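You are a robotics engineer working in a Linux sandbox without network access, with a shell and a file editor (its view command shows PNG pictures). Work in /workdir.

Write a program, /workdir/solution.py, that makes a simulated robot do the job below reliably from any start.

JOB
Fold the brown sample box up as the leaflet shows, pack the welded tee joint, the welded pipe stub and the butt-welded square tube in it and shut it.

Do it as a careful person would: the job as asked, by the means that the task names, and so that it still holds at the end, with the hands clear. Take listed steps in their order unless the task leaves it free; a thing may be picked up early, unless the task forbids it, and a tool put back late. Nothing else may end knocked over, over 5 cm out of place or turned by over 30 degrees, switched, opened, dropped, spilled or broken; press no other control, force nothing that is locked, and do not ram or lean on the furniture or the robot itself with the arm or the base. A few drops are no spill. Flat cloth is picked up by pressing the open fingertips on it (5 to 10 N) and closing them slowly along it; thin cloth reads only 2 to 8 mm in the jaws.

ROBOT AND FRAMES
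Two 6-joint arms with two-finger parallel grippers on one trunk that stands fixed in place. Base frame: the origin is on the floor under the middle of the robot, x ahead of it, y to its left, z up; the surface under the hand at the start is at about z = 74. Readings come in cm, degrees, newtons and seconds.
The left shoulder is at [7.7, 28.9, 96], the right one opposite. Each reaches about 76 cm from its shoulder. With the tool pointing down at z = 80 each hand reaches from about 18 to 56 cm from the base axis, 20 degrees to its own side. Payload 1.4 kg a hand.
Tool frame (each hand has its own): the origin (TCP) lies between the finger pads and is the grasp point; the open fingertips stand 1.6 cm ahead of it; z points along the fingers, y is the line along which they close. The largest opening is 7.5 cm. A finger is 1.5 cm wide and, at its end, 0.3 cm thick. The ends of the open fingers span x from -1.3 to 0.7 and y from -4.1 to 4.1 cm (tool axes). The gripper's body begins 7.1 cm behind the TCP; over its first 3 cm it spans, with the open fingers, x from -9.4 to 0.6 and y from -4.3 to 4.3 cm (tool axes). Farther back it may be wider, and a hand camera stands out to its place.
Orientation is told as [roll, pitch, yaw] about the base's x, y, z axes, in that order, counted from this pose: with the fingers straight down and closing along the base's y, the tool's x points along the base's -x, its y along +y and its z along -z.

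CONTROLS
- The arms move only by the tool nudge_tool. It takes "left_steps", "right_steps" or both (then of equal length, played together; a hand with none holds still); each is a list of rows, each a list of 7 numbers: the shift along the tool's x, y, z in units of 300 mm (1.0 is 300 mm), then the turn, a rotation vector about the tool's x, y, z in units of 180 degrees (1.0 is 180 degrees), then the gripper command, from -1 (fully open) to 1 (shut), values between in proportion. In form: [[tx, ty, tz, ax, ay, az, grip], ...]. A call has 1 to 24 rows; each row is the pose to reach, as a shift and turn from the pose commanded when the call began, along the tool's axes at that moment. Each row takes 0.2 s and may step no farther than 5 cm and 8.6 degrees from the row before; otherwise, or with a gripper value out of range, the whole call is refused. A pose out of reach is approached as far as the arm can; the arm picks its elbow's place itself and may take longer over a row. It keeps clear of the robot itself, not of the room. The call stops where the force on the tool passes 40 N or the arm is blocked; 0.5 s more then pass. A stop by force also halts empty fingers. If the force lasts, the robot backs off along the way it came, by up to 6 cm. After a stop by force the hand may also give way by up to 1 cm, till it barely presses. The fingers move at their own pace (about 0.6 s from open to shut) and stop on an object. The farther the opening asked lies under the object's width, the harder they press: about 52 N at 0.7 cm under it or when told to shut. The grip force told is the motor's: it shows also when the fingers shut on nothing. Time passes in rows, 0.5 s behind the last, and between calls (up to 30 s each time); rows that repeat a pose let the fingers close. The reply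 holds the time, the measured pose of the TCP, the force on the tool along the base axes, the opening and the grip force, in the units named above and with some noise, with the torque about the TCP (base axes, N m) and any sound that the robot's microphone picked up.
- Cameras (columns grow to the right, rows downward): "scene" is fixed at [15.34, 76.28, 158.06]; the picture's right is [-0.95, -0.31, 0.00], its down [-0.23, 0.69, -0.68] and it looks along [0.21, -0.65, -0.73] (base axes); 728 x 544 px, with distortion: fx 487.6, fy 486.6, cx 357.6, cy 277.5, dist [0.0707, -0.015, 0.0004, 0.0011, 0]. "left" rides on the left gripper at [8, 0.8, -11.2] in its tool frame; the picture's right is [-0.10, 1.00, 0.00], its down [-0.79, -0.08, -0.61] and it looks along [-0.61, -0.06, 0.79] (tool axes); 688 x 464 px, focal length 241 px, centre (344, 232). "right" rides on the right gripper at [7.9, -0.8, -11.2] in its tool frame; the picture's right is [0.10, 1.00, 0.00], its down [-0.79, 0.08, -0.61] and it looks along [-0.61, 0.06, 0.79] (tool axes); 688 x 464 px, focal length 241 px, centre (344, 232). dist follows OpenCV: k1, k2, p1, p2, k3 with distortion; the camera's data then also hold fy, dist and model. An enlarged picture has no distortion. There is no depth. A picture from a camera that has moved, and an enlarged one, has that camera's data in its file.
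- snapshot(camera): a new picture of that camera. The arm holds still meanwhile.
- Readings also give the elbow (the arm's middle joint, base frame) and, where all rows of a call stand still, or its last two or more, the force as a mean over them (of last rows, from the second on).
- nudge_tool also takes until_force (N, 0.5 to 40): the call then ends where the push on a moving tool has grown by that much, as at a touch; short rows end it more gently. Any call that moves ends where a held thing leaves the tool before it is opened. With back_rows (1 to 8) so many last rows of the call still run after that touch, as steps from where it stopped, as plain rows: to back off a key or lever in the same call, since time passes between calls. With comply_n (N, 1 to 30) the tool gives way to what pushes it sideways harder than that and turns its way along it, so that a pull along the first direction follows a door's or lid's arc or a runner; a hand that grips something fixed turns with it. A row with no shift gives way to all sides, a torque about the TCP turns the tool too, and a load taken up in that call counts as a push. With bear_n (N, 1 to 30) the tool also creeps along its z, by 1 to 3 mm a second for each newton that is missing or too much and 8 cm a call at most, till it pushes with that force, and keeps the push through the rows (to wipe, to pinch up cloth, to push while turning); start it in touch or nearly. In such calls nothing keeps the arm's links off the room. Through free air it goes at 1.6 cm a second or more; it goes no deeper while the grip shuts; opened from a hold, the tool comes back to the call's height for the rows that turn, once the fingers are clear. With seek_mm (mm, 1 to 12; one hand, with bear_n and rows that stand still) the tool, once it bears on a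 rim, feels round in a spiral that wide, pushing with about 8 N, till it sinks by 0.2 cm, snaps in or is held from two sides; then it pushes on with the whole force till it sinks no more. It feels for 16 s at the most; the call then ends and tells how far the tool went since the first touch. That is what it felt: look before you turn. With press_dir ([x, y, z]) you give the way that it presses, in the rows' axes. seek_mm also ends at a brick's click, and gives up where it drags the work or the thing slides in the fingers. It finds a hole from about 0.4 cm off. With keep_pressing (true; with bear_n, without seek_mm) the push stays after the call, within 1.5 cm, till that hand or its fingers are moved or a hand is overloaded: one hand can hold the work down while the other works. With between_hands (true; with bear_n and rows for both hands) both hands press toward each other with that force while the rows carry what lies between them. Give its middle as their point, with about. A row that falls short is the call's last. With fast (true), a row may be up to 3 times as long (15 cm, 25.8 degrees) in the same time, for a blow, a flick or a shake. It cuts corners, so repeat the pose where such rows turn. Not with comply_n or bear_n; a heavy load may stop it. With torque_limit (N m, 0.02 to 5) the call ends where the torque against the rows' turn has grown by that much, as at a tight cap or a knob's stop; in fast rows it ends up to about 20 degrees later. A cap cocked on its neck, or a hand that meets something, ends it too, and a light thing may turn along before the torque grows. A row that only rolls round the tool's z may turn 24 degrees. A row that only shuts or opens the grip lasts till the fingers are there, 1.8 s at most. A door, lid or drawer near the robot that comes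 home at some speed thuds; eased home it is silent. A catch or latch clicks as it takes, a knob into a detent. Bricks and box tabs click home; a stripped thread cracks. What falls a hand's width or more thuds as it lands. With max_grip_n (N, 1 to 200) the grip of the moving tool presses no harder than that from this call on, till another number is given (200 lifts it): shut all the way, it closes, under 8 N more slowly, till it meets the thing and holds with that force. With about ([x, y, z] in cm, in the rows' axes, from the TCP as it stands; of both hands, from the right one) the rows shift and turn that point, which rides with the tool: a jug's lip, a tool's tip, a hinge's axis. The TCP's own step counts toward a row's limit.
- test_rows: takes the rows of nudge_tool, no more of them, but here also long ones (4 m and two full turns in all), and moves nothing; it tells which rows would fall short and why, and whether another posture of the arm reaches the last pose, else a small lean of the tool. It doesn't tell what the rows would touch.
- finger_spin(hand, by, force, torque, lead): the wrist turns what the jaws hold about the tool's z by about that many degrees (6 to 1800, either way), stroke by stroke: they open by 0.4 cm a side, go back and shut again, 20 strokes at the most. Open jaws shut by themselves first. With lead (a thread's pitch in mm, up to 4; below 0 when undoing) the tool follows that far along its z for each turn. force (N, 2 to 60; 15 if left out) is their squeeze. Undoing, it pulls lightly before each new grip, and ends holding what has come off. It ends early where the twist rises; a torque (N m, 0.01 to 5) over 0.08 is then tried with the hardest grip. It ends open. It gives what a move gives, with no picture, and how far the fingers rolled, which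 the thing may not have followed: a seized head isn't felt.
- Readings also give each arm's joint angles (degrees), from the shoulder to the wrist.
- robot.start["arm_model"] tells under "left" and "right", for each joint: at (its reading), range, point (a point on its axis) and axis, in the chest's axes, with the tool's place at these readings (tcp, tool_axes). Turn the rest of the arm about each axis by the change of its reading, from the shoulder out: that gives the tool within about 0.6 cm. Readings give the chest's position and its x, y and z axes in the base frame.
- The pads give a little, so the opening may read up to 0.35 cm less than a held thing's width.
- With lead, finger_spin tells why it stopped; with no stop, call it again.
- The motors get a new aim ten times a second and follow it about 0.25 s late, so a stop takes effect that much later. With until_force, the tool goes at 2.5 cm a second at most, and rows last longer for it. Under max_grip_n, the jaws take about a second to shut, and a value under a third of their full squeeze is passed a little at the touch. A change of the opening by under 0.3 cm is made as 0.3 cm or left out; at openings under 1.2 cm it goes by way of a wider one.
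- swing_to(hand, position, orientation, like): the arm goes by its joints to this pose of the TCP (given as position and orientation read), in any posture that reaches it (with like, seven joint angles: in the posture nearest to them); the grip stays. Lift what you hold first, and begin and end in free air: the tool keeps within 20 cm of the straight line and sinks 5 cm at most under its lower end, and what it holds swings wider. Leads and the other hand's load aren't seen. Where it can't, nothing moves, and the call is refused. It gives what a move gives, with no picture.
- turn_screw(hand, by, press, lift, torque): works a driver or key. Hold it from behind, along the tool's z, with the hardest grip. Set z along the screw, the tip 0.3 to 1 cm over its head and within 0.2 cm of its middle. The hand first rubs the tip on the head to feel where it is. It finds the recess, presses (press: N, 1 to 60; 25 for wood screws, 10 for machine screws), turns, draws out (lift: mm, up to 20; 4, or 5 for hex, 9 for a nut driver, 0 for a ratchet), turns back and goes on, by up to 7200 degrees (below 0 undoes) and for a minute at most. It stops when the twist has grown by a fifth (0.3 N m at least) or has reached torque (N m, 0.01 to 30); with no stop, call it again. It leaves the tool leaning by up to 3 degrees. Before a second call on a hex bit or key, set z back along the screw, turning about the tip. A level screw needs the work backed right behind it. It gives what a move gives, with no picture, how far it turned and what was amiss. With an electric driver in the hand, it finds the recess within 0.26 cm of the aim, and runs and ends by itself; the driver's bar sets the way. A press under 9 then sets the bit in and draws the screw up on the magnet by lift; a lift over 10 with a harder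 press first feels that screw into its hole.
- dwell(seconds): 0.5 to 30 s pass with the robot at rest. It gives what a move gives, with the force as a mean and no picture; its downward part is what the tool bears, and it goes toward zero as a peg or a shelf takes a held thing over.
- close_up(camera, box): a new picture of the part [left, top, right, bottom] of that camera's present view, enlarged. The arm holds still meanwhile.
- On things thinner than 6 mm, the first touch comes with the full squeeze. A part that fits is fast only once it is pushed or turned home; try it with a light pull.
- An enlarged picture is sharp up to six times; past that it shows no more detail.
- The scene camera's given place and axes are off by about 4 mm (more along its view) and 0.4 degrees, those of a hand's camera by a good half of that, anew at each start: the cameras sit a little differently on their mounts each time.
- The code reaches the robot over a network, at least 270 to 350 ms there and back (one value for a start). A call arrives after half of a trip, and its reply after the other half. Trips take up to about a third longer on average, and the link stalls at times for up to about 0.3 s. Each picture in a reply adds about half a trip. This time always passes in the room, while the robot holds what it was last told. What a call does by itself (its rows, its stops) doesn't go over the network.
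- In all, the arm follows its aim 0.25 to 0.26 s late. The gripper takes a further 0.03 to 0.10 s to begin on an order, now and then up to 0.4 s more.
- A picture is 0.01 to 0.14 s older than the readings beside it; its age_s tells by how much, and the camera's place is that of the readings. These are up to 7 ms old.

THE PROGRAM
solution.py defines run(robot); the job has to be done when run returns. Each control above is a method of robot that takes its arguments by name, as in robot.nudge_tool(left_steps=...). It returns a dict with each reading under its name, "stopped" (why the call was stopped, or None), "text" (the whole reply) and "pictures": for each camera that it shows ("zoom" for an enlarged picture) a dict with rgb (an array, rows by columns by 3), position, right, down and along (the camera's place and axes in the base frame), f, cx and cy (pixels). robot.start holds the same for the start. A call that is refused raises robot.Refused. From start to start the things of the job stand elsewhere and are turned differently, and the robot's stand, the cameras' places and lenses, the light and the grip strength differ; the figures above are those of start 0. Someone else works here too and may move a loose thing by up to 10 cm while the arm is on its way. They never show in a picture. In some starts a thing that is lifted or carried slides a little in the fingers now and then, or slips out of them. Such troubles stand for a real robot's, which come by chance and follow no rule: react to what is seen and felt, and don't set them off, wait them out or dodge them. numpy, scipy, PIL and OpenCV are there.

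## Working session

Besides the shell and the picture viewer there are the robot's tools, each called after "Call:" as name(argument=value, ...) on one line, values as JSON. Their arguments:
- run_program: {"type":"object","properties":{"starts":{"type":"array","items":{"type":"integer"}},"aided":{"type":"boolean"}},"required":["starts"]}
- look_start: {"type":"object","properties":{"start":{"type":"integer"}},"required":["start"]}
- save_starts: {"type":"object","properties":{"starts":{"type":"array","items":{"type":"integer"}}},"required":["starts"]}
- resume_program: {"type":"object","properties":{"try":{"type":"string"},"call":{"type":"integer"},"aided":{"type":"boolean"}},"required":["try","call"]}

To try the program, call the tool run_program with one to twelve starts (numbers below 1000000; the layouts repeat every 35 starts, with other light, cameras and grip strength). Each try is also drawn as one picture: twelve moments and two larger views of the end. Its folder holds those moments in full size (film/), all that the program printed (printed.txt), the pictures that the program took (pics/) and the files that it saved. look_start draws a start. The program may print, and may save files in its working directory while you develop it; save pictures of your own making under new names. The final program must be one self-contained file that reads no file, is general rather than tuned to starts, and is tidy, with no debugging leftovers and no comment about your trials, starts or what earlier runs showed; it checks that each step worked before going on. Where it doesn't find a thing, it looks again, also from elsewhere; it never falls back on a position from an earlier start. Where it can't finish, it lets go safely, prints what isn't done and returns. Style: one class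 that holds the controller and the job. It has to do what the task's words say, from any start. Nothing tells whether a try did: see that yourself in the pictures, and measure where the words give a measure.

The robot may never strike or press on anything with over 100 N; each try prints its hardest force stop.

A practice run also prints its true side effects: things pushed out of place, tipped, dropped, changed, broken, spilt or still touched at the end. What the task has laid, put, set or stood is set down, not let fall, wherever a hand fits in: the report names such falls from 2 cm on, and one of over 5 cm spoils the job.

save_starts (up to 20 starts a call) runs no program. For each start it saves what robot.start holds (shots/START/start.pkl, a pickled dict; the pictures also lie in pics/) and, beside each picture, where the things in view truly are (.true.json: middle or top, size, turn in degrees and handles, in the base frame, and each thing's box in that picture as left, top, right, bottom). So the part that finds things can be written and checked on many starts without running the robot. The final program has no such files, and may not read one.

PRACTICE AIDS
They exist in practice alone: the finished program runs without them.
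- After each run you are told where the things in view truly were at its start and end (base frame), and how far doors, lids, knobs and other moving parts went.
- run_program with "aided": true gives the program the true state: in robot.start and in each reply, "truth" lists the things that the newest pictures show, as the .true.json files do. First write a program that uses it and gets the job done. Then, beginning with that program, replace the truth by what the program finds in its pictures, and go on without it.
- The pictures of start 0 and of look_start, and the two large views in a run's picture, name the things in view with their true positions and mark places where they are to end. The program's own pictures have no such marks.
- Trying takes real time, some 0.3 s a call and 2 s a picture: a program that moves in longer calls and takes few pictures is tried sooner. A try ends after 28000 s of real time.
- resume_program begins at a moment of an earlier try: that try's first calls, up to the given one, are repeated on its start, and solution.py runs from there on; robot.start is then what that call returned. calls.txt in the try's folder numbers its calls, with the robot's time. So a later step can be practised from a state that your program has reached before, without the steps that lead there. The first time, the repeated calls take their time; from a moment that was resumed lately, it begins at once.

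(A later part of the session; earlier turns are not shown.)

Call:
run_program(starts=[107,113,121,126])

```text
start 107: the program ran to its end; ended at 1391 s after 573 calls; force stops 1, the hardest at 40 N; side effects: none; picture: runs/106_start107/film.png
truly, at the start (base frame, cm): brown sample box middle [37.4, 23.5, 74.1], turned -20.0 degrees; welded tee joint middle [30.6, -8.6, 75.3], turned -131.0 degrees; brown sample box inside top [37.5, 23.6, 74.3], turned -20.0 degrees; welded pipe stub middle [50.5, -7.1, 75.3], turned -112.0 degrees; butt-welded square tube middle [52.9, -17.0, 75.2], turned 20.0 degrees; brown sample box front wall middle [33.5, 12.8, 74.1], turned to -0.0 degrees (shut 90.0, open 0.0); brown sample box right side middle [49.5, 19.1, 74.1], turned to 0.0 degrees (shut 90.0, open 0.0); brown sample box wall top middle [32.5, 10.0, 74.1], turned to -0.0 degrees (shut 90.0, open 0.0); brown sample box right front ear middle [45.6, 8.5, 74.1], turned to -0.0 degrees (shut 90.0, open 0.0); brown sample box inner wall middle [31.5, 7.3, 74.1], turned to -0.0 degrees (shut 90.0, open 0.0); brown sample box back wall middle [41.3, 34.1, 74.1], turned to -0.0 degrees (shut 90.0, open 0.0); brown sample box left side middle [25.4, 27.9, 74.1], turned to 0.0 degrees (shut 90.0, open 0.0); brown sample box left front ear middle [21.5, 17.3, 74.1], turned to -0.0 degrees (shut 90.0, open 0.0); brown sample box right back ear middle [53.3, 29.6, 74.1], turned to 0.0 degrees (shut 90.0, open 0.0); brown sample box left back ear middle [29.3, 38.5, 74.1], turned to 0.0 degrees (shut 90.0, open 0.0); brown sample box lid middle [45.1, 44.2, 74.1], turned to 0.0 degrees (shut 90.0, open 0.0)
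truly, at the end (base frame, cm): brown sample box middle [32.0, 6.8, 74.1], turned -14.0 degrees; brown sample box inside top [32.1, 7.0, 74.3], turned -14.0 degrees; brown sample box wall top middle [30.0, -1.3, 79.5], turned to 87.6 degrees (shut 90.0, open 0.0); brown sample box front wall middle [29.9, -1.6, 76.8], turned to 89.5 degrees (shut 90.0, open 0.0); brown sample box inner wall middle [30.1, -0.9, 76.9], turned to 91.7 degrees (shut 90.0, open 0.0); brown sample box lid flap middle [30.2, -0.5, 77.2], turned to 87.3 degrees (shut 90.0, open 0.0); brown sample box left front ear middle [23.0, 0.4, 76.8], turned to 89.6 degrees (shut 90.0, open 0.0)
truly, parts that move: brown sample box front wall turns from 90 (shut) to 0 (open) degrees: -0 at the start, -0.1 to 90.5 on the way, 89.5 at the end; brown sample box right side turns from 90 (shut) to 0 (open) degrees: 0 at the start, 0 to 141.8 on the way, 89.5 at the end; brown sample box wall top turns from 90 (shut) to 0 (open) degrees: -0 at the start, -0.1 to 97.4 on the way, 87.6 at the end; brown sample box right front ear turns from 90 (shut) to 0 (open) degrees: -0 at the start, -11.9 to 151.1 on the way, 89.6 at the end; brown sample box inner wall turns from 90 (shut) to 0 (open) degrees: -0 at the start, -0.3 to 111.9 on the way, 91.7 at the end; brown sample box back wall turns from 90 (shut) to 0 (open) degrees: -0 at the start, -1.5 to 90.5 on the way, 90.5 at the end; brown sample box left side turns from 90 (shut) to 0 (open) degrees: 0 at the start, 0 to 145.6 on the way, 89.6 at the end; brown sample box left front ear turns from 90 (shut) to 0 (open) degrees: -0 at the start, -22 to 151.4 on the way, 89.6 at the end
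16] placed  pipe stub seen T: 
[516] choose  9.0 [ 32.12   7.25 -13.38]
[516] chose  right (-1, 0) None 9.0
[518] hover w7.48 g0 F[ 2  0 -1] tee joint (180, 0, 0) [ 0.44 -0.07] 1.2 0.87 T: 
[522] taken w0.41 g52 F[ 1  0 -1] [0.18 0.04 0.07] T: 
[529] put w0.41 g52 F[0 0 5] [0.01 0.2  0.62] T: ~FW=86 WT=89 IW=91 BW=36 LF=75 LS=90 LFE=90 LBE=95 LLW=87 RS=90 RFE=90 RBE=94 RLW=85 |32.1,7.2,-13.4
[532] placed  tee joint seen T: 
MARK pack the samples call 532 t 1270.5
[532] choose  7.28 [ 32.11   7.23 -13.4 ]
[532] chose  left (0, -1, 0) 0 7.28
[539] held w7.45 g0 F[2 0 8] T: ~FW=89 WT=89 IW=91 BW=36 LF=75 LS=90 LFE=90 LBE=95 LLW=87 RS=90 RFE=90 RBE=94 RLW=85 |32.1,7.2,-13.4
[544] lid w7.50 g0 F[4 1 0] tips [ 0.1 20.4 10.9] [ 0.  27.9 10.6] z[ 0.01 -0.04 -1.  ] T: 
[545] lid w7.50 g0 F[-1  2 -1] tips [-0.2 18.3 10.8] [-0.3 25.8 10.3] z[-0.01 -0.06 -1.  ] T: 
[546] lid w7.50 g0 F[-2  3  0] tips [-0.1  1.1 19.1] [-0.1  8.6 18.9] z[ 0.01 -0.02 -1.  ] T: 
[547] lid w7.50 g0 F[2 0 2] tips [-0.  -3.8 20.2] [-0.   3.4 18.2] z[-0.01 -0.27 -0.96] T: 
[549] looked  T: ~FW=89 WT=89 IW=91 BW=93 L=18 LF=75 LS=90 LFE=90 LBE=91 LLW=87 RS=90 RFE=90 RBE=91 RLW=85 |32.1,6.8,-13.6
MARK over call 549 t 1307.0
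[550] lid w7.50 g0 F[7 0 1] tips [-0.1 -2.1 22.9] [-0.1  3.6 18. ] z[-0.   -0.65 -0.76] T: 
[551] lid w7.21 g1 F[0 0 0] tips [-0.  -0.9 20.5] [-0.   4.6 15.9] z[-0.   -0.65 -0.76] T: 
[552] lid w6.63 g0 F[0 1 1] tips [-0.1 -0.8 19.8] [-0.1  4.5 15.8] z[-0.01 -0.61 -0.79] T: 
[553] lid w6.05 g1 F[-2  2  1] tips [-0.1 -0.7 19.1] [-0.1  4.4 15.8] z[-0.01 -0.53 -0.85] T: 
[554] lid w5.20 g1 F[0 1 2] tips [-0.1 -0.4 18.3] [-0.1  4.2 15.9] z[-0.01 -0.47 -0.89] T: 
[555] lid w4.11 g1 F[ 2 -1  2] tips [-0.   0.4 17.6] [-0.   4.1 16. ] z[-0.01 -0.39 -0.92] T: 
[558] lid w3.85 g2 F[-3  3  2] tips [-0.1 -3.3 13.6] [-0.1  0.5 13.6] z[ 0. -0. -1.] T: 
[559] lid w3.86 g2 F[0 2 4] tips [-0.2 -5.2  9.9] [-0.2 -1.5 10.9] z[-0.    0.27 -0.96] T: 
[560] lid w3.88 g4 F[-3  5  2] tips [-0.3 -5.9  5.5] [-0.3 -2.6  7.6] z[-0.01  0.53 -0.85] T: 
[561] lid w4.66 g1 F[-2  4  1] tips [-0.3 -7.9  6.3] [-0.2 -3.3  6.8] z[-0.    0.11 -0.99] T: 
[562] lid w7.50 g0 F[-2  1  0] tips [ -0.2 -10.6   6.8] [-0.2 -3.1  6.3] z[-0.01 -0.07 -1.  ] T: 
[563] lid w7.48 g0 F[ 3 -4 12] tips [ -0.2 -10.5   6.3] [-0.2 -3.1  5.2] z[-0.01 -0.14 -0.99] T: 
[568] end  T: ~FW=89 WT=89 IW=91 BW=89 L=88 LF=88 LS=90 LFE=90 LBE=91 LLW=88 RS=90 RFE=90 RBE=91 RLW=88 |32.1,6.9,-13.6
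MARK shut the lid call 568 t 1372.5
[573] END  T:

start 113: the program ran to its end; ended at 1416 s after 590 calls; force stops 1, the hardest at 40 N; side effects: none; picture: runs/106_start113/film.png
truly, at the start (base frame, cm): brown sample box middle [49.2, 24.8, 74.1], turned 0.0 degrees; welded tee joint middle [39.8, -1.1, 75.3], turned -92.0 degrees; brown sample box inside top [49.2, 24.9, 74.3], turned 0.0 degrees; welded pipe stub middle [52.6, -6.5, 75.3], turned -59.0 degrees; butt-welded square tube middle [66.0, -3.2, 75.2], turned -84.0 degrees; brown sample box left side middle [36.4, 24.7, 74.1], turned to 0.0 degrees (shut 90.0, open 0.0); brown sample box left front ear middle [36.4, 13.5, 74.1], turned to -0.0 degrees (shut 90.0, open 0.0); brown sample box left back ear middle [36.3, 36.0, 74.1], turned to 0.0 degrees (shut 90.0, open 0.0); brown sample box front wall middle [49.2, 13.4, 74.1], turned to -0.0 degrees (shut 90.0, open 0.0); brown sample box wall top middle [49.2, 10.5, 74.1], turned to -0.0 degrees (shut 90.0, open 0.0); brown sample box inner wall middle [49.3, 7.5, 74.1], turned to -0.0 degrees (shut 90.0, open 0.0); brown sample box back wall middle [49.1, 36.1, 74.1], turned to -0.0 degrees (shut 90.0, open 0.0); brown sample box left lid wing middle [37.3, 47.2, 74.1], turned to 0.0 degrees (shut 90.0, open 0.0); brown sample box right side middle [62.0, 24.8, 74.1], turned to 0.0 degrees (shut 90.0, open 0.0); brown sample box right front ear middle [62.0, 13.6, 74.1], turned to -0.0 degrees (shut 90.0, open 0.0); brown sample box lid middle [49.1, 46.9, 74.1], turned to 0.0 degrees (shut 90.0, open 0.0)
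truly, at the end (base frame, cm): brown sample box middle [36.5, 1.7, 74.1], turned -11.0 degrees; brown sample box wall top middle [34.9, -6.5, 79.4], turned to 93.5 degrees (shut 90.0, open 0.0); brown sample box front wall middle [34.9, -6.8, 76.8], turned to 89.5 degrees (shut 90.0, open 0.0); brown sample box left front ear middle [27.8, -5.1, 76.8], turned to 89.6 degrees (shut 90.0, open 0.0); brown sample box lid flap middle [35.1, -5.7, 77.3], turned to 87.6 degrees (shut 90.0, open 0.0); brown sample box inner wall middle [35.0, -6.1, 76.8], turned to 85.7 degrees (shut 90.0, open 0.0); brown sample box lid middle [36.6, 2.4, 79.5], turned to 92.1 degrees (shut 90.0, open 0.0); brown sample box left lid wing middle [26.9, 3.9, 77.4], turned to 88.1 degrees (shut 90.0, open 0.0); brown sample box left side middle [26.5, 3.6, 76.8], turned to 89.6 degrees (shut 90.0, open 0.0)
truly, parts that move: brown sample box left side turns from 90 (shut) to 0 (open) degrees: 0 at the start, 0 to 143.9 on the way, 89.6 at the end; brown sample box left front ear turns from 90 (shut) to 0 (open) degrees: -0 at the start, -17.5 to 150.8 on the way, 89.6 at the end; brown sample box left back ear turns from 90 (shut) to 0 (open) degrees: 0 at the start, -17.8 to 156.2 on the way, 92.3 at the end; brown sample box front wall turns from 90 (shut) to 0 (open) degrees: -0 at the start, -0.1 to 90.5 on the way, 89.5 at the end; brown sample box wall top turns from 90 (shut) to 0 (open) degrees: -0 at the start, -0.1 to 97.8 on the way, 93.5 at the end; brown sample box inner wall turns from 90 (shut) to 0 (open) degrees: -0 at the start, -0.1 to 111.3 on the way, 85.7 at the end; brown sample box back wall turns from 90 (shut) to 0 (open) degrees: -0 at the start, -0.4 to 90.5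 on the way, 90.5 at the end; brown sample box left lid wing turns from 90 (shut) to 0 (open) degrees: 0 at the start, 0 to 167.9 on the way, 88.1 at the end
1 -0.01  0.17] T: 
[534] put w0.40 g55 F[ 0 -1  3] [-0.1   0.16  0.26] T: ~FW=90 WT=89 IW=91 BW=37 LF=50 LS=90 LFE=90 LBE=94 LLW=91 RS=89 RFE=90 RBE=94 RLW=85 |34.6,4.3,-21.3
[537] placed  tee joint NOT SEEN T: 
MARK pack the samples call 537 t 1275.4
[537] choose  4.35 [ 37.5   4.  -14. ]
[542] pinched w0.22 g55 F[0 0 1] T: 
[544] r w0.22 g55 F[-1  2  1] [ 0.56 -0.22 -0.07] 0.0 T: 
[545] r w0.22 g55 F[0 3 0] [ 0.7  -0.22 -0.16] 0.0 T: 
[549] slid  T: ~FW=90 WT=89 IW=91 BW=37 LF=50 LS=90 LFE=90 LBE=94 LLW=91 RS=89 RFE=90 RBE=94 RLW=85 |37.2,4.2,-13.7
[549] choose  7.9 [ 37.15   4.21 -13.67]
[549] chose  left (0, -1, 22) 2 7.9
[556] held w7.49 g0 F[1 0 9] T: 
[561] lid w7.49 g0 F[1 0 1] tips [ 0.1 20.3 11.1] [ 0.2 27.7 10.8] z[ 0.38 -0.04 -0.93] T: 
[562] lid w7.49 g0 F[2 2 0] tips [ 0.  18.7 11. ] [ 0.1 26.2 10.6] z[ 0.37 -0.05 -0.93] T: 
[563] lid w7.49 g0 F[-1  2  2] tips [ 0.2  1.3 19.6] [ 0.3  8.8 19.5] z[ 0.39 -0.02 -0.92] T: 
[564] lid w7.49 g0 F[-3  4 -1] tips [-0.1 -4.  20.4] [ 0.   3.2 18.4] z[ 0.37 -0.26 -0.89] T: 
[566] looked  T: ~FW=90 WT=89 IW=91 BW=90 L=23 LF=50 LS=90 LFE=90 LBE=91 LLW=91 RS=89 RFE=90 RBE=91 RLW=85 |36.9,3.9,-12.8
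MARK over call 566 t 1330.8
[567] lid w7.49 g0 F[1 1 0] tips [-0.3 -2.4 22.9] [-0.2  3.3 18.1] z[ 0.35 -0.6  -0.71] T: 
[568] lid w7.20 g0 F[0 0 3] tips [-0.6 -1.3 21.1] [-0.6  4.1 16.4] z[ 0.35 -0.61 -0.71] T: 
[569] lid w6.59 g0 F[0 1 2] tips [-0.7 -0.9 19.9] [-0.8  4.3 15.9] z[ 0.35 -0.56 -0.75] T: 
[570] lid w6.01 g1 F[-1 -1  1] tips [-0.7 -0.8 19. ] [-0.8  4.3 15.8] z[ 0.35 -0.5  -0.8 ] T: 
[571] lid w5.15 g1 F[-2  0  2] tips [-0.7 -0.4 18.3] [-0.7  4.1 15.9] z[ 0.34 -0.43 -0.83] T: 
[572] lid w3.82 g4 F[-3  2  2] tips [-0.7  0.2 17.6] [-0.7  3.7 16.1] z[ 0.34 -0.37 -0.86] T: 
[575] lid w3.78 g2 F[-3  3  2] tips [-0.5 -3.6 13.7] [-0.5  0.2 13.6] z[ 0.36 -0.01 -0.93] T: 
[576] lid w3.78 g3 F[-1  0  3] tips [-0.5 -5.4 10. ] [-0.5 -1.7 11. ] z[ 0.36  0.24 -0.9 ] T: 
[577] lid w3.78 g4 F[-2  3  2] tips [-0.6 -6.1  5.6] [-0.5 -2.9  7.6] z[ 0.36  0.48 -0.8 ] T: 
[578] lid w4.64 g1 F[ 4 -5  0] tips [-0.6 -7.7  6.3] [-0.6 -3.   6.8] z[ 0.35  0.11 -0.93] T: 
[579] lid w7.49 g0 F[ 2 -2  1] tips [ -0.9 -10.4   6.7] [-0.9 -2.9  6.2] z[ 0.35 -0.05 -0.94] T: 
[580] lid w7.49 g0 F[ 1 -1 13] tips [ -1.  -10.3   6.7] [-1.  -2.9  5.7] z[ 0.34 -0.13 -0.93] T: 
[585] end  T: ~FW=90 WT=89 IW=91 BW=86 L=92 LF=88 LS=94 LFE=90 LBE=91 LLW=88 RS=89 RFE=90 RBE=91 RLW=88 |36.3,2.0,-10.6
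MARK shut the lid call 585 t 1396.7
[590] END  T:

start 121: the program ran to its end; ended at 1897 s after 761 calls; force stops 2, the hardest at 40 N; side effects: sample box lid is still touched; sample box flap is still touched; picture: runs/106_start121/film.png
truly, at the start (base frame, cm): brown sample box middle [48.1, 8.1, 74.1], turned 27.0 degrees; welded tee joint middle [39.9, -20.3, 75.3], turned 166.0 degrees; brown sample box inside top [48.0, 8.2, 74.3], turned 27.0 degrees; welded pipe stub middle [53.9, -31.5, 75.3], turned 44.0 degrees; butt-welded square tube middle [65.5, -16.7, 75.2], turned 52.0 degrees; brown sample box left back ear middle [31.6, 12.3, 74.1], turned to 0.0 degrees (shut 90.0, open 0.0); brown sample box left side middle [36.6, 2.3, 74.1], turned to 0.0 degrees (shut 90.0, open 0.0); brown sample box left lid wing middle [27.4, 22.8, 74.1], turned to 0.0 degrees (shut 90.0, open 0.0); brown sample box left front ear middle [41.8, -7.8, 74.1], turned to -0.0 degrees (shut 90.0, open 0.0); brown sample box back wall middle [42.9, 18.2, 74.1], turned to -0.0 degrees (shut 90.0, open 0.0); brown sample box lid middle [38.1, 27.8, 74.1], turned to 0.0 degrees (shut 90.0, open 0.0); brown sample box front wall middle [53.2, -2.0, 74.1], turned to -0.0 degrees (shut 90.0, open 0.0); brown sample box wall top middle [54.6, -4.7, 74.1], turned to -0.0 degrees (shut 90.0, open 0.0); brown sample box inner wall middle [55.9, -7.3, 74.1], turned to -0.0 degrees (shut 90.0, open 0.0); brown sample box lid flap middle [33.4, 37.0, 74.1], turned to 0.0 degrees (shut 90.0, open 0.0); brown sample box right back ear middle [54.4, 23.9, 74.1], turned to 0.0 degrees (shut 90.0, open 0.0)
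truly, at the end (base frame, cm): brown sample box middle [37.8, -1.9, 74.1], turned -29.0 degrees; welded tee joint middle [33.4, 1.9, 75.6], turned -118.0 degrees; brown sample box lid flap middle [38.2, -1.1, 90.9], turned to 125.1 degrees (shut 90.0, open 0.0); brown sample box lid middle [40.7, 3.4, 86.1], turned to 51.8 degrees (shut 90.0, open 0.0); brown sample box left lid wing middle [31.2, 6.5, 85.2], turned to 87.1 degrees (shut 90.0, open 0.0); brown sample box front wall middle [33.6, -9.5, 76.8], turned to 89.5 degrees (shut 90.0, open 0.0); brown sample box wall top middle [33.8, -9.2, 79.5], turned to 90.2 degrees (shut 90.0, open 0.0); brown sample box inner wall middle [34.0, -8.9, 76.8], turned to 89.0 degrees (shut 90.0, open 0.0); brown sample box right lid wing middle [48.8, -3.1, 85.3], turned to 74.3 degrees (shut 90.0, open 0.0); brown sample box left front ear middle [27.4, -5.7, 76.8], turned to 89.6 degrees (shut 90.0, open 0.0); brown sample box back wall middle [42.4, 6.5, 76.7], turned to 70.4 degrees (shut 90.0, open 0.0); brown sample box left back ear middle [35.4, 8.8, 76.8], turned to 91.5 degrees (shut 90.0, open 0.0); brown sample box left side middle [28.9, 3.0, 76.8], turned to 89.2 degrees (shut 90.0, open 0.0); brown sample box right back ear middle [48.2, 1.9, 76.8], turned to 89.1 degrees (shut 90.0, open 0.0)
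truly, parts that move: brown sample box left back ear turns from 90 (shut) to 0 (open) degrees: 0 at the start, -8.6 to 156.4 on the way, 91.5 at the end; brown sample box left side turns from 90 (shut) to 0 (open) degrees: 0 at the start, 0 to 138.8 on the way, 89.2 at the end; brown sample box left lid wing turns from 90 (shut) to 0 (open) degrees: 0 at the start, 0 to 167.1 on the way, 87.1 at the end; brown sample box left front ear turns from 90 (shut) to 0 (open) degrees: -0 at the start, -8.6 to 151.4 on the way, 89.6 at the end; brown sample box back wall turns from 90 (shut) to 0 (open) degrees: -0 at the start, -0.4 to 90.6 on the way, 70.4 at the end; brown sample box lid turns from 90 (shut) to 0 (open) degrees: 0 at the start, -2.9 to 54.1 on the way, 51.8 at the end; brown sample box front wall turns from 90 (shut) to 0 (open) degrees: -0 at the start, -0.1 to 90.5 on the way, 89.5 at the end; brown sample box wall top turns from 90 (shut) to 0 (open) degrees: -0 at the start, -0.1 to 98.5 on the way, 90.2 at the end
2  4 17] tips [ 0.5 -2.8 10.8] [ 0.4  0.3 13.3] z[ 0.4   0.58 -0.71] T: 
shut the lid: the flap does not go in
WARN call 717 gap -0.2 joint 1 plat 7.0
NOTE 717 left hand out of reach, approached as far as the arm can: row 2 (row 2: the arm would meet the other arm; short by 3.5 cm and 5.0 degrees)
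[721] resync w7.46 g0 F[-1  1  0] tips [-58.9  30.3  30.1] [-62.8  24.   30.2] z[-0.26  0.15 -0.95] T: ~FW=90 WT=89 IW=91 BW=60 L=45 LF=70 LS=90 LFE=90 LBE=91 LLW=91 RS=90 RFE=90 RBE=91 RLW=87 |37.7,-6.2,-29.1
[724] choose  3.68 [ 39.  -2. -28.]
[730] pinched w0.22 g53 F[ 0 -1  0] tips [-10.4  -0.    3.2] [-10.2  -0.    3.2] z[ 0.03  0.   -1.  ] T: ~FW=90 WT=89 IW=91 BW=45 L=28 LF=82 LS=90 LFE=90 LBE=91 LLW=91 RS=90 RFE=90 RBE=91 RLW=87 |36.7,-9.8,-29.2
[732] r w0.22 g53 F[ 1 -3  0] tips [-12.6   7.5   3. ] [-12.4   7.5   3. ] z[ 0.02  0.   -1.  ] [ 0.34 -0.04  0.  ] 0.0 T: 
[736] slid  T: ~FW=90 WT=89 IW=91 BW=45 L=28 LF=82 LS=90 LFE=90 LBE=91 LLW=91 RS=90 RFE=90 RBE=91 RLW=87 |38.4,-2.1,-28.6
[736] choose  7.9 [ 38.42  -2.08 -28.6 ]
[736] chose  left (0, -1, 22) 0 7.9
[744] held w7.48 g0 F[2 0 8] tips [  3.7 -10.4   0.3] [ -3.8 -10.3   0.3] z[ 0.    0.54 -0.84] T: ~FW=90 WT=89 IW=91 BW=46 L=28 LF=82 LS=90 LFE=90 LBE=91 LLW=91 RS=90 RFE=90 RBE=91 RLW=87 |38.4,-2.1,-28.6
[749] lid w7.50 g0 F[2 0 1] tips [ 0.  11.1 17.3] [ 0.  18.6 17.3] z[ 0.38 -0.   -0.92] T: ~FW=90 WT=89 IW=91 BW=45 L=28 LF=81 LS=90 LFE=90 LBE=91 LLW=91 RS=90 RFE=90 RBE=91 RLW=87 |38.4,-2.1,-28.6
[750] lid w7.50 g0 F[ 5 -2  1] tips [ 0.1  9.6 17.3] [ 0.1 17.1 17.3] z[ 0.38 -0.   -0.92] T: 
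[751] lid w7.50 g0 F[-5  7 -2] tips [-0.2 -3.3 18.3] [-0.1  4.2 18.2] z[ 0.37 -0.02 -0.93] T: 
[752] lid w7.50 g0 F[ 6 -6  2] tips [-0.4 -4.2 19.8] [-0.4  3.  17.7] z[ 0.35 -0.27 -0.9 ] T: 
[754] looked  T: ~FW=90 WT=89 IW=91 BW=80 L=40 LF=82 LS=90 LFE=90 LBE=91 LLW=91 RS=90 RFE=90 RBE=91 RLW=87 |38.4,-2.1,-28.5
MARK over call 754 t 1883.8
[755] lid w7.50 g0 F[ 2 -1  1] tips [-0.6 -2.5 22.6] [-0.6  3.2 17.7] z[ 0.34 -0.61 -0.71] T: 
[756] lid w7.19 g0 F[-4  0  1] tips [-0.6 -1.1 20.6] [-0.7  4.3 15.9] z[ 0.34 -0.62 -0.71] T: 
[757] lid w6.60 g0 F[-2  0  1] tips [-0.8 -0.7 19.3] [-1.   4.6 15.3] z[ 0.34 -0.56 -0.76] T: 
[758] lid w6.01 g1 F[0 0 0] tips [-0.8 -0.5 18.5] [-1.   4.5 15.2] z[ 0.33 -0.5  -0.8 ] T: 
[759] lid w5.15 g0 F[-2  1  1] tips [-0.8 -0.1 17.6] [-0.9  4.4 15.2] z[ 0.33 -0.43 -0.84] T: 
[760] lid w4.11 g3 F[ 4 -2  2] tips [-0.8  0.8 17. ] [-0.9  4.6 15.3] z[ 0.33 -0.37 -0.87] T: 
OUT OF CALLS

start 126: the program ran to its end; ended at 1253 s after 490 calls; force stops 0; side effects: sample box on the floor; picture: runs/106_start126/film.png
truly, at the start (base frame, cm): brown sample box middle [48.4, 22.2, 74.1], turned 28.0 degrees; welded tee joint middle [47.3, -21.0, 75.3], turned -120.0 degrees; brown sample box inside top [48.3, 22.3, 74.3], turned 28.0 degrees; welded pipe stub middle [55.4, -4.5, 75.3], turned 96.0 degrees; butt-welded square tube middle [61.2, -15.5, 75.2], turned 90.0 degrees; brown sample box left side middle [37.1, 16.1, 74.1], turned to 0.0 degrees (shut 90.0, open 0.0); brown sample box left back ear middle [31.8, 26.1, 74.1], turned to 0.0 degrees (shut 90.0, open 0.0); brown sample box left front ear middle [42.4, 6.2, 74.1], turned to -0.0 degrees (shut 90.0, open 0.0); brown sample box back wall middle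 [43.1, 32.2, 74.1], turned to -0.0 degrees (shut 90.0, open 0.0); brown sample box front wall middle [53.7, 12.2, 74.1], turned to -0.0 degrees (shut 90.0, open 0.0); brown sample box wall top middle [55.1, 9.5, 74.1], turned to -0.0 degrees (shut 90.0, open 0.0); brown sample box left lid wing middle [27.5, 36.5, 74.1], turned to 0.0 degrees (shut 90.0, open 0.0); brown sample box inner wall middle [56.5, 6.9, 74.1], turned to -0.0 degrees (shut 90.0, open 0.0); brown sample box lid middle [38.0, 41.7, 74.1], turned to -0.0 degrees (shut 90.0, open 0.0); brown sample box right side middle [59.7, 28.2, 74.1], turned to 0.0 degrees (shut 90.0, open 0.0); brown sample box right back ear middle [54.4, 38.1, 74.1], turned to 0.0 degrees (shut 90.0, open 0.0)
truly, at the end (base frame, cm): brown sample box middle [34.0, -7.1, 4.3], turned -75.0 degrees; welded tee joint middle [51.2, -4.8, 1.6], turned -33.0 degrees; brown sample box inside top [34.2, -7.1, 4.3], turned -75.0 degrees; welded pipe stub middle [47.0, -7.7, 2.2], turned -121.0 degrees; butt-welded square tube middle [42.6, -26.7, 75.2], turned -179.0 degrees
truly, parts that move: brown sample box left side turns from 90 (shut) to 0 (open) degrees: 0 at the start, 0 to 144.6 on the way, 89.7 at the end; brown sample box left back ear turns from 90 (shut) to 0 (open) degrees: 0 at the start, -19.5 to 156.1 on the way, 92.5 at the end; brown sample box left front ear turns from 90 (shut) to 0 (open) degrees: -0 at the start, -19.2 to 151.3 on the way, 89.6 at the end; brown sample box back wall turns from 90 (shut) to 0 (open) degrees: -0 at the start, -0.7 to 83.4 on the way, 37.7 at the end; brown sample box front wall turns from 90 (shut) to 0 (open) degrees: -0 at the start, -0.1 to 90.6 on the way, 89.5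 at the end; brown sample box wall top turns from 90 (shut) to 0 (open) degrees: -0 at the start, -0.1 to 97 on the way, 85.3 at the end; brown sample box left lid wing turns from 90 (shut) to 0 (open) degrees: 0 at the start, 0 to 166.9 on the way, 87.5 at the end; brown sample box inner wall turns from 90 (shut) to 0 (open) degrees: -0 at the start, -1 to 112.8 on the way, 93.9 at the end
d (hand on something
[368] held w0.00 g42 F[ 1  0 -1] T: ~FW=90 WT=89 IW=91 LF=76 LS=90 LFE=90 LBE=93 LLW=102 RS=89 RFE=90 RBE=95 RLW=85 |38.2,15.2,-22.2
[373] pinched w0.20 g55 F[ 2 -1  0] T: 
[374] up w0.20 g55 F[ 2  1 -2] T: 
[381] lifted  T: ~FW=90 WT=89 IW=91 BW=17 LF=76 LS=90 LFE=90 LBE=93 LLW=91 RS=89 RFE=90 RBE=95 RLW=85 |38.3,15.0,-21.9
[381] choose  7.48 [ 38.29  15.01 -21.88]
[381] chose  left (0, -1, 22) (-1, -20, 28) 7.48
[385] resync w7.48 g0 F[1 0 1] T: 
[392] held w0.00 g38 F[-2 -2 13] T: ~FW=90 WT=89 IW=91 BW=17 LF=76 LS=90 LFE=90 LBE=93 LLW=90 RS=89 RFE=90 RBE=95 RLW=85 |38.3,15.0,-21.9
[396] lid w7.52 g0 F[-1  0  2] T: 
[397] lid w7.52 g0 F[2 4 2] T: 
[399] lid w7.52 g0 F[-4  2 -3] T: 
[400] upright w7.52 g0 F[2 1 1] T: 
[401] lid w7.52 g0 F[-2 -1 -1] T: 
[402] lid w7.52 g0 F[-2 -2 -1] T: 
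[403] lid w7.52 g0 F[-4 -4 -4] T: 
[406] raised  T: ~FW=90 WT=89 IW=91 BW=37 LF=76 LS=90 LFE=90 LBE=93 LLW=90 RS=89 RFE=90 RBE=95 RLW=85 |38.3,15.0,-21.9
MARK raise the back wall call 406 t 1096.0
[406] choose  6.0 [ 38.25  15.05 -21.88]
[406] chose  right (-1, 24) None 6.0
[409] hover w7.52 g0 F[ 2  0 -1] tee joint (180, 24, 0) [ 0.44 -0.54] 0.0 0.72 T: 
[413] taken w0.40 g56 F[1 0 0] [-0.25 -0.12  0.05] T: 
[420] put w0.40 g56 F[-4 -8  4] [-0.17  0.18  0.39] T: ~FW=90 WT=89 IW=91 BW=36 LF=76 LS=89 LFE=90 LBE=93 LLW=90 RS=89 RFE=90 RBE=95 RLW=85 |38.3,15.0,-21.8
[423] placed  tee joint seen T: 
[423] choose  6.0 [ 38.27  15.02 -21.84]
[423] chose  right (-1, 24) None 6.0
[426] hover w7.48 g0 F[1 0 1] pipe stub (60, 24, 0) [ 0.04 -0.4 ] -0.0 0.96 T: 
[430] taken w2.88 g56 F[0 1 1] [-0.34 -0.1  -0.08] T: 
[438] put w2.88 g56 F[2 3 4] [-0.2  -0.1   0.26] T: 
[441] placed  pipe stub seen T: 
[444] hover w7.52 g0 F[-1 -1  0] square tube (0, 0, -15) [ 0.67 -0.25] 0.0 0.93 T: 
[448] taken w2.48 g56 F[-1  0  2] [-0.05 -0.02  0.38] T: 
[453] put w2.44 g56 F[0 0 5] [-0.05 -0.13  0.5 ] T: 
[456] placed  square tube seen T: 
[456] choose  3.91 [ 30.   4. -28.]
[463] pinched w0.24 g15 F[-2  0  1] T: 
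[465] r w0.24 g14 F[-2  2 -2] [-0.17 -0.01 -0.13] 0.0 T: 
pack the samples: the box is not seen
NOTE 473 heard: thud, thud
pack the samples: the box is not seen
pack the samples: the box is not seen
pack the samples: the box is not seen
pack the samples: the box is not seen
pack the samples: the box is not seen
NOT DONE pack the samples no attempt worked
[490] END  T: ~FW=90 WT=89 IW=91 BW=36 LF=76 LS=89 LFE=90 LBE=93 LLW=90 RS=89 RFE=90 RBE=95 RLW=85 |30.0,4.0,-28.0
```

View /workdir/runs/106_start126/film.png

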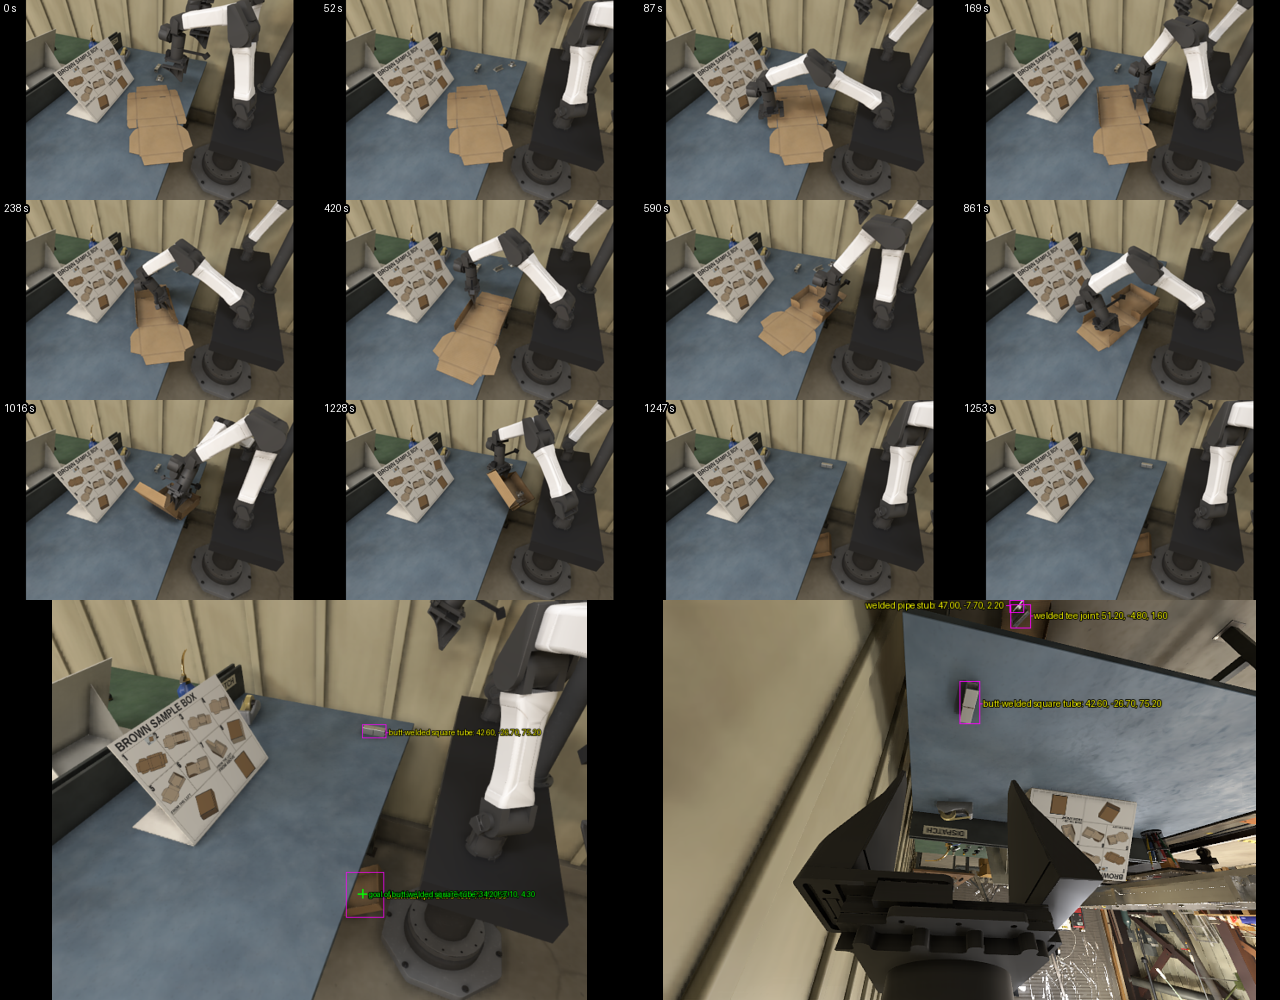

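```bash
cd /workdir; sed -n '/MARK fold up the lid flap/,$p' runs/106_start126/printed.txt | head -14 | cut -c1-200; ls runs/106_start126 | tail -22 | tr '\n' ' '; sed -n '455,476p' runs/106_start126/calls.txt | cut -c1-200; cat src/d_room.py
```

```text
MARK fold up the lid flap call 360 t 966.9
[360] choose  7.9 [ 38.06  15.2  -22.33]
[360] chose  left ('left lid wing', -1, -20, 55) (1, -10, 28) 7.9
STOPPED 368 stopped in row 10 (right hand): the arm was blocked (hand on something
[368] held w0.00 g42 F[ 1  0 -1] T: ~FW=90 WT=89 IW=91 LF=76 LS=90 LFE=90 LBE=93 LLW=102 RS=89 RFE=90 RBE=95 RLW=85 |38.2,15.2,-22.2
[373] pinched w0.20 g55 F[ 2 -1  0] T: 
[374] up w0.20 g55 F[ 2  1 -2] T: 
[381] lifted  T: ~FW=90 WT=89 IW=91 BW=17 LF=76 LS=90 LFE=90 LBE=93 LLW=91 RS=89 RFE=90 RBE=95 RLW=85 |38.3,15.0,-21.9
[381] choose  7.48 [ 38.29  15.01 -21.88]
[381] chose  left (0, -1, 22) (-1, -20, 28) 7.48
[385] resync w7.48 g0 F[1 0 1] T: 
[392] held w0.00 g38 F[-2 -2 13] T: ~FW=90 WT=89 IW=91 BW=17 LF=76 LS=90 LFE=90 LBE=93 LLW=90 RS=89 RFE=90 RBE=95 RLW=85 |38.3,15.0,-21.9
[396] lid w7.52 g0 F[-1  0  2] T: 
[397] lid w7.52 g0 F[2 4 2] T: 
view_360.pkl view_365.pkl view_371.pkl view_381.pkl view_389.pkl view_395.pkl view_406.pkl view_416.pkl view_434.pkl view_461.pkl view_469.pkl view_470.pkl view_476.pkl view_477.pkl view_479.pkl view_480.pkl view_482.pkl view_483.pkl view_485.pkl view_486.pkl view_488.pkl view_489.pkl 455 1197.7 s nudge_tool
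456 1198.1 s snapshot
457 1201.9 s nudge_tool
458 1207.9 s nudge_tool
459 1210.5 s nudge_tool
460 1211.1 s close_up
461 1211.7 s snapshot
462 1214.3 s nudge_tool
463 1218.5 s nudge_tool
464 1221.6 s nudge_tool
465 1223.1 s nudge_tool
466 1224.8 s nudge_tool
467 1226.2 s nudge_tool
468 1226.6 s close_up
469 1227.1 s snapshot
470 1228.1 s snapshot
471 1230.6 s nudge_tool
472 1232.1 s nudge_tool
473 1237.8 s nudge_tool
474 1240.7 s nudge_tool
475 1241.0 s close_up
476 1241.7 s snapshot
    # ------------------------------------------------------------------ the bench and the samples

    def sample_mask(self, cam, kind, pose, window):
        """How surely each pixel of a window shows steel, with a sample at (x, y, yaw).

        Upright faces mirror the bench, so that only the upward ones can be counted on."""
        rows, columns = window
        mask = np.zeros((rows.stop - rows.start, columns.stop - columns.start), np.float32)
        for corners, weight in ((slice(None), .25), (slice(1, None, 2), 1)):
            for piece in SAMPLES[kind]:
                pixels = self.project(cam, piece[corners] @ rot(Z, pose[2]).T + vec(*pose[:2], TABLE))
                hull = cv2.convexHull(np.int32(16 * (pixels - [columns.start + .5, rows.start + .5])))
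                cv2.fillConvexPoly(mask, hull, weight, shift=4)
        return mask

    def fit_sample(self, cam, steel, window, own):
        """For each kind of sample, the place where its outline best covers the steel `own` in a window."""
        bare, steel = cam['clear'][window] * (1 - steel), steel * own
        middle = np.argwhere(own).mean(0)[::-1] + [window[1].start, window[0].start]
        centre = self.ground(cam, middle + .5, TABLE + 1.1)[:2]

        def overlap(kind, pose):
            mask = self.sample_mask(cam, kind, pose, window)
            return steel[mask > 0].sum() / (steel.sum() + (mask * bare).sum())

        found = {}
        for kind in SAMPLES:
            pose = max((vec(*centre, yaw) for yaw in range(0, 180, 15)), key=lambda pose: overlap(kind, pose))
            for size in (.8, .8, .4, .4, .4, .2, .2, .1):
                for step in np.diag([size, size, 12 * size]):
                    pose = max((pose, pose - step, pose + step), key=lambda pose: overlap(kind, pose))
            found[kind] = SimpleNamespace(kind=kind, centre=pose[:2], yaw=pose[2], match=overlap(kind, pose))
        return found

    def fit_pair(self, cam, steel, window, patch):
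        """Fits for a patch that is two samples side by side: each takes what the other leaves over."""
        def best(fits):
            return max(fits.values(), key=lambda part: part.match)

        def leftover(part):
            covered = self.sample_mask(cam, part.kind, (*part.centre, part.yaw), window) > 0
            rest = cv2.morphologyEx(np.uint8(patch & ~covered), cv2.MORPH_OPEN, np.ones((7, 7))) > 0
            return self.fit_sample(cam, steel, window, rest if rest.any() else patch)

        offsets = np.moveaxis(np.indices(patch.shape), 0, -1) - np.argwhere(patch).mean(0)
        pairs = []
        for angle in range(0, 360, 60):
            first = self.fit_sample(cam, steel, window, patch & (offsets @ vec(cos(angle), sin(angle)) > 0))
            second = leftover(best(first))
            pairs.append([leftover(best(second)), second])
        return max(pairs, key=lambda pair: min(best(fits).match for fits in pair))

    def find_samples(self, view):
        """The grey patches on the blue bench or on card, each with its fits as a sample."""
        cam = self.camera(view)
        tone, light = cam['tone'], cam['light']
        bench = np.float32(tone < -.85)
        level = gaussian_filter(light * bench, 25) / (gaussian_filter(bench, 25) + 1e-6)
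        on_card = self.outline(cam, self.frames()) > 0
        steel = np.where(on_card, -tone / .4, (tone + .9 + .45 * np.clip(light - level, -.7, .3)) / .35)
        steel = np.clip(steel, 0, 1) * (tone < -.15) * cam['clear']
        patches = cv2.morphologyEx(np.uint8(steel > .55), cv2.MORPH_OPEN, np.ones((4, 4)))
        _, labels, boxes, middles = cv2.connectedComponentsWithStats(
            cv2.morphologyEx(patches, cv2.MORPH_CLOSE, np.ones((3, 3))))
        parts = []
        for label, ((left, top, width, height, area), middle) in enumerate(zip(boxes, middles)):
            x, y, _ = centre = self.ground(cam, middle + .5, TABLE + 1.1)
            scale = cam['f'] / ((centre - cam['eye']) @ cam['axes'][:, 2])
            whole = min(left, top, labels.shape[1] - left - width, len(labels) - top - height) > 1
            on_bench = self.bench_edge < x < 78 and self.bench_end < y < 55
            if not (whole and on_bench and scale > 4.5 and 6 < area / scale ** 2 < 100):
                continue
            pad = int(1.5 * scale)
            window = (slice(max(top - pad, 0), min(top + height + pad, len(labels))),
                      slice(max(left - pad, 0), min(left + width + pad, labels.shape[1])))
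            near = cv2.dilate(np.uint8(labels[window] == label), np.ones((5, 5))) > 0
            around = (bench[window] > 0) | (steel[window] < .3) & (on_card[window] | (tone[window] < -.5))
            if around[~near].mean() > .5 and cam['clear'][window][near].mean() > .92:
                fits = self.fit_sample(cam, steel[window] * near, window, near)
                merged = area / scale ** 2 > 32 and max(part.match for part in fits.values()) < .7
                parts += self.fit_pair(cam, steel[window] * near, window, near) if merged else [fits]
        return parts

    def map_bench(self, views):
        """Find the bench's near edge and right end, and how far each spot is from what stands on it."""
        free, seen = np.zeros((2, *PLAN_SIZE), bool)
        for cam in map(self.camera, views):
            blue = (cam['tone'] < -.72) & (cam['light'] < np.median(cam['light'][cam['tone'] < -.85]) + .7)
            card = cv2.dilate(self.outline(cam, self.frames()), np.ones((9, 9))) > 0
            free |= self.top_view(cam, np.float32(blue & (cam['clear'] > 0) | card)) > .5
            seen |= self.top_view(cam, np.float32(cam['clear'])) > .5
        x, y = np.meshgrid(*(corner + np.arange(size) for corner, size in zip(PLAN_CORNER, PLAN_SIZE)), indexing='ij')
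        _, labels, boxes, _ = cv2.connectedComponentsWithStats(
            cv2.morphologyEx(np.uint8(free), cv2.MORPH_OPEN, np.ones((3, 3))))
        bench = labels == 1 + boxes[1:, 4].argmax()
        self.bench_edge = np.percentile([x[bench[:, j], j].min() for j in np.flatnonzero(bench.sum(0) > 8)], 25)
        self.bench_end = np.percentile([y[i, bench[i]].min() for i in np.flatnonzero(bench.sum(1) > 8)], 20)
        taken = seen & ~free & (x > self.bench_edge + 25) & (y > self.bench_end + 5)
        taken = cv2.morphologyEx(np.uint8(taken), cv2.MORPH_OPEN, np.ones((3, 3)))
        _, labels, boxes, _ = cv2.connectedComponentsWithStats(taken)
        taken = (taken > 0) & (boxes[labels, 4] > 60) | (x == x.max())
        self.room = distance_transform_edt(~taken) - distance_transform_edt(taken)
```

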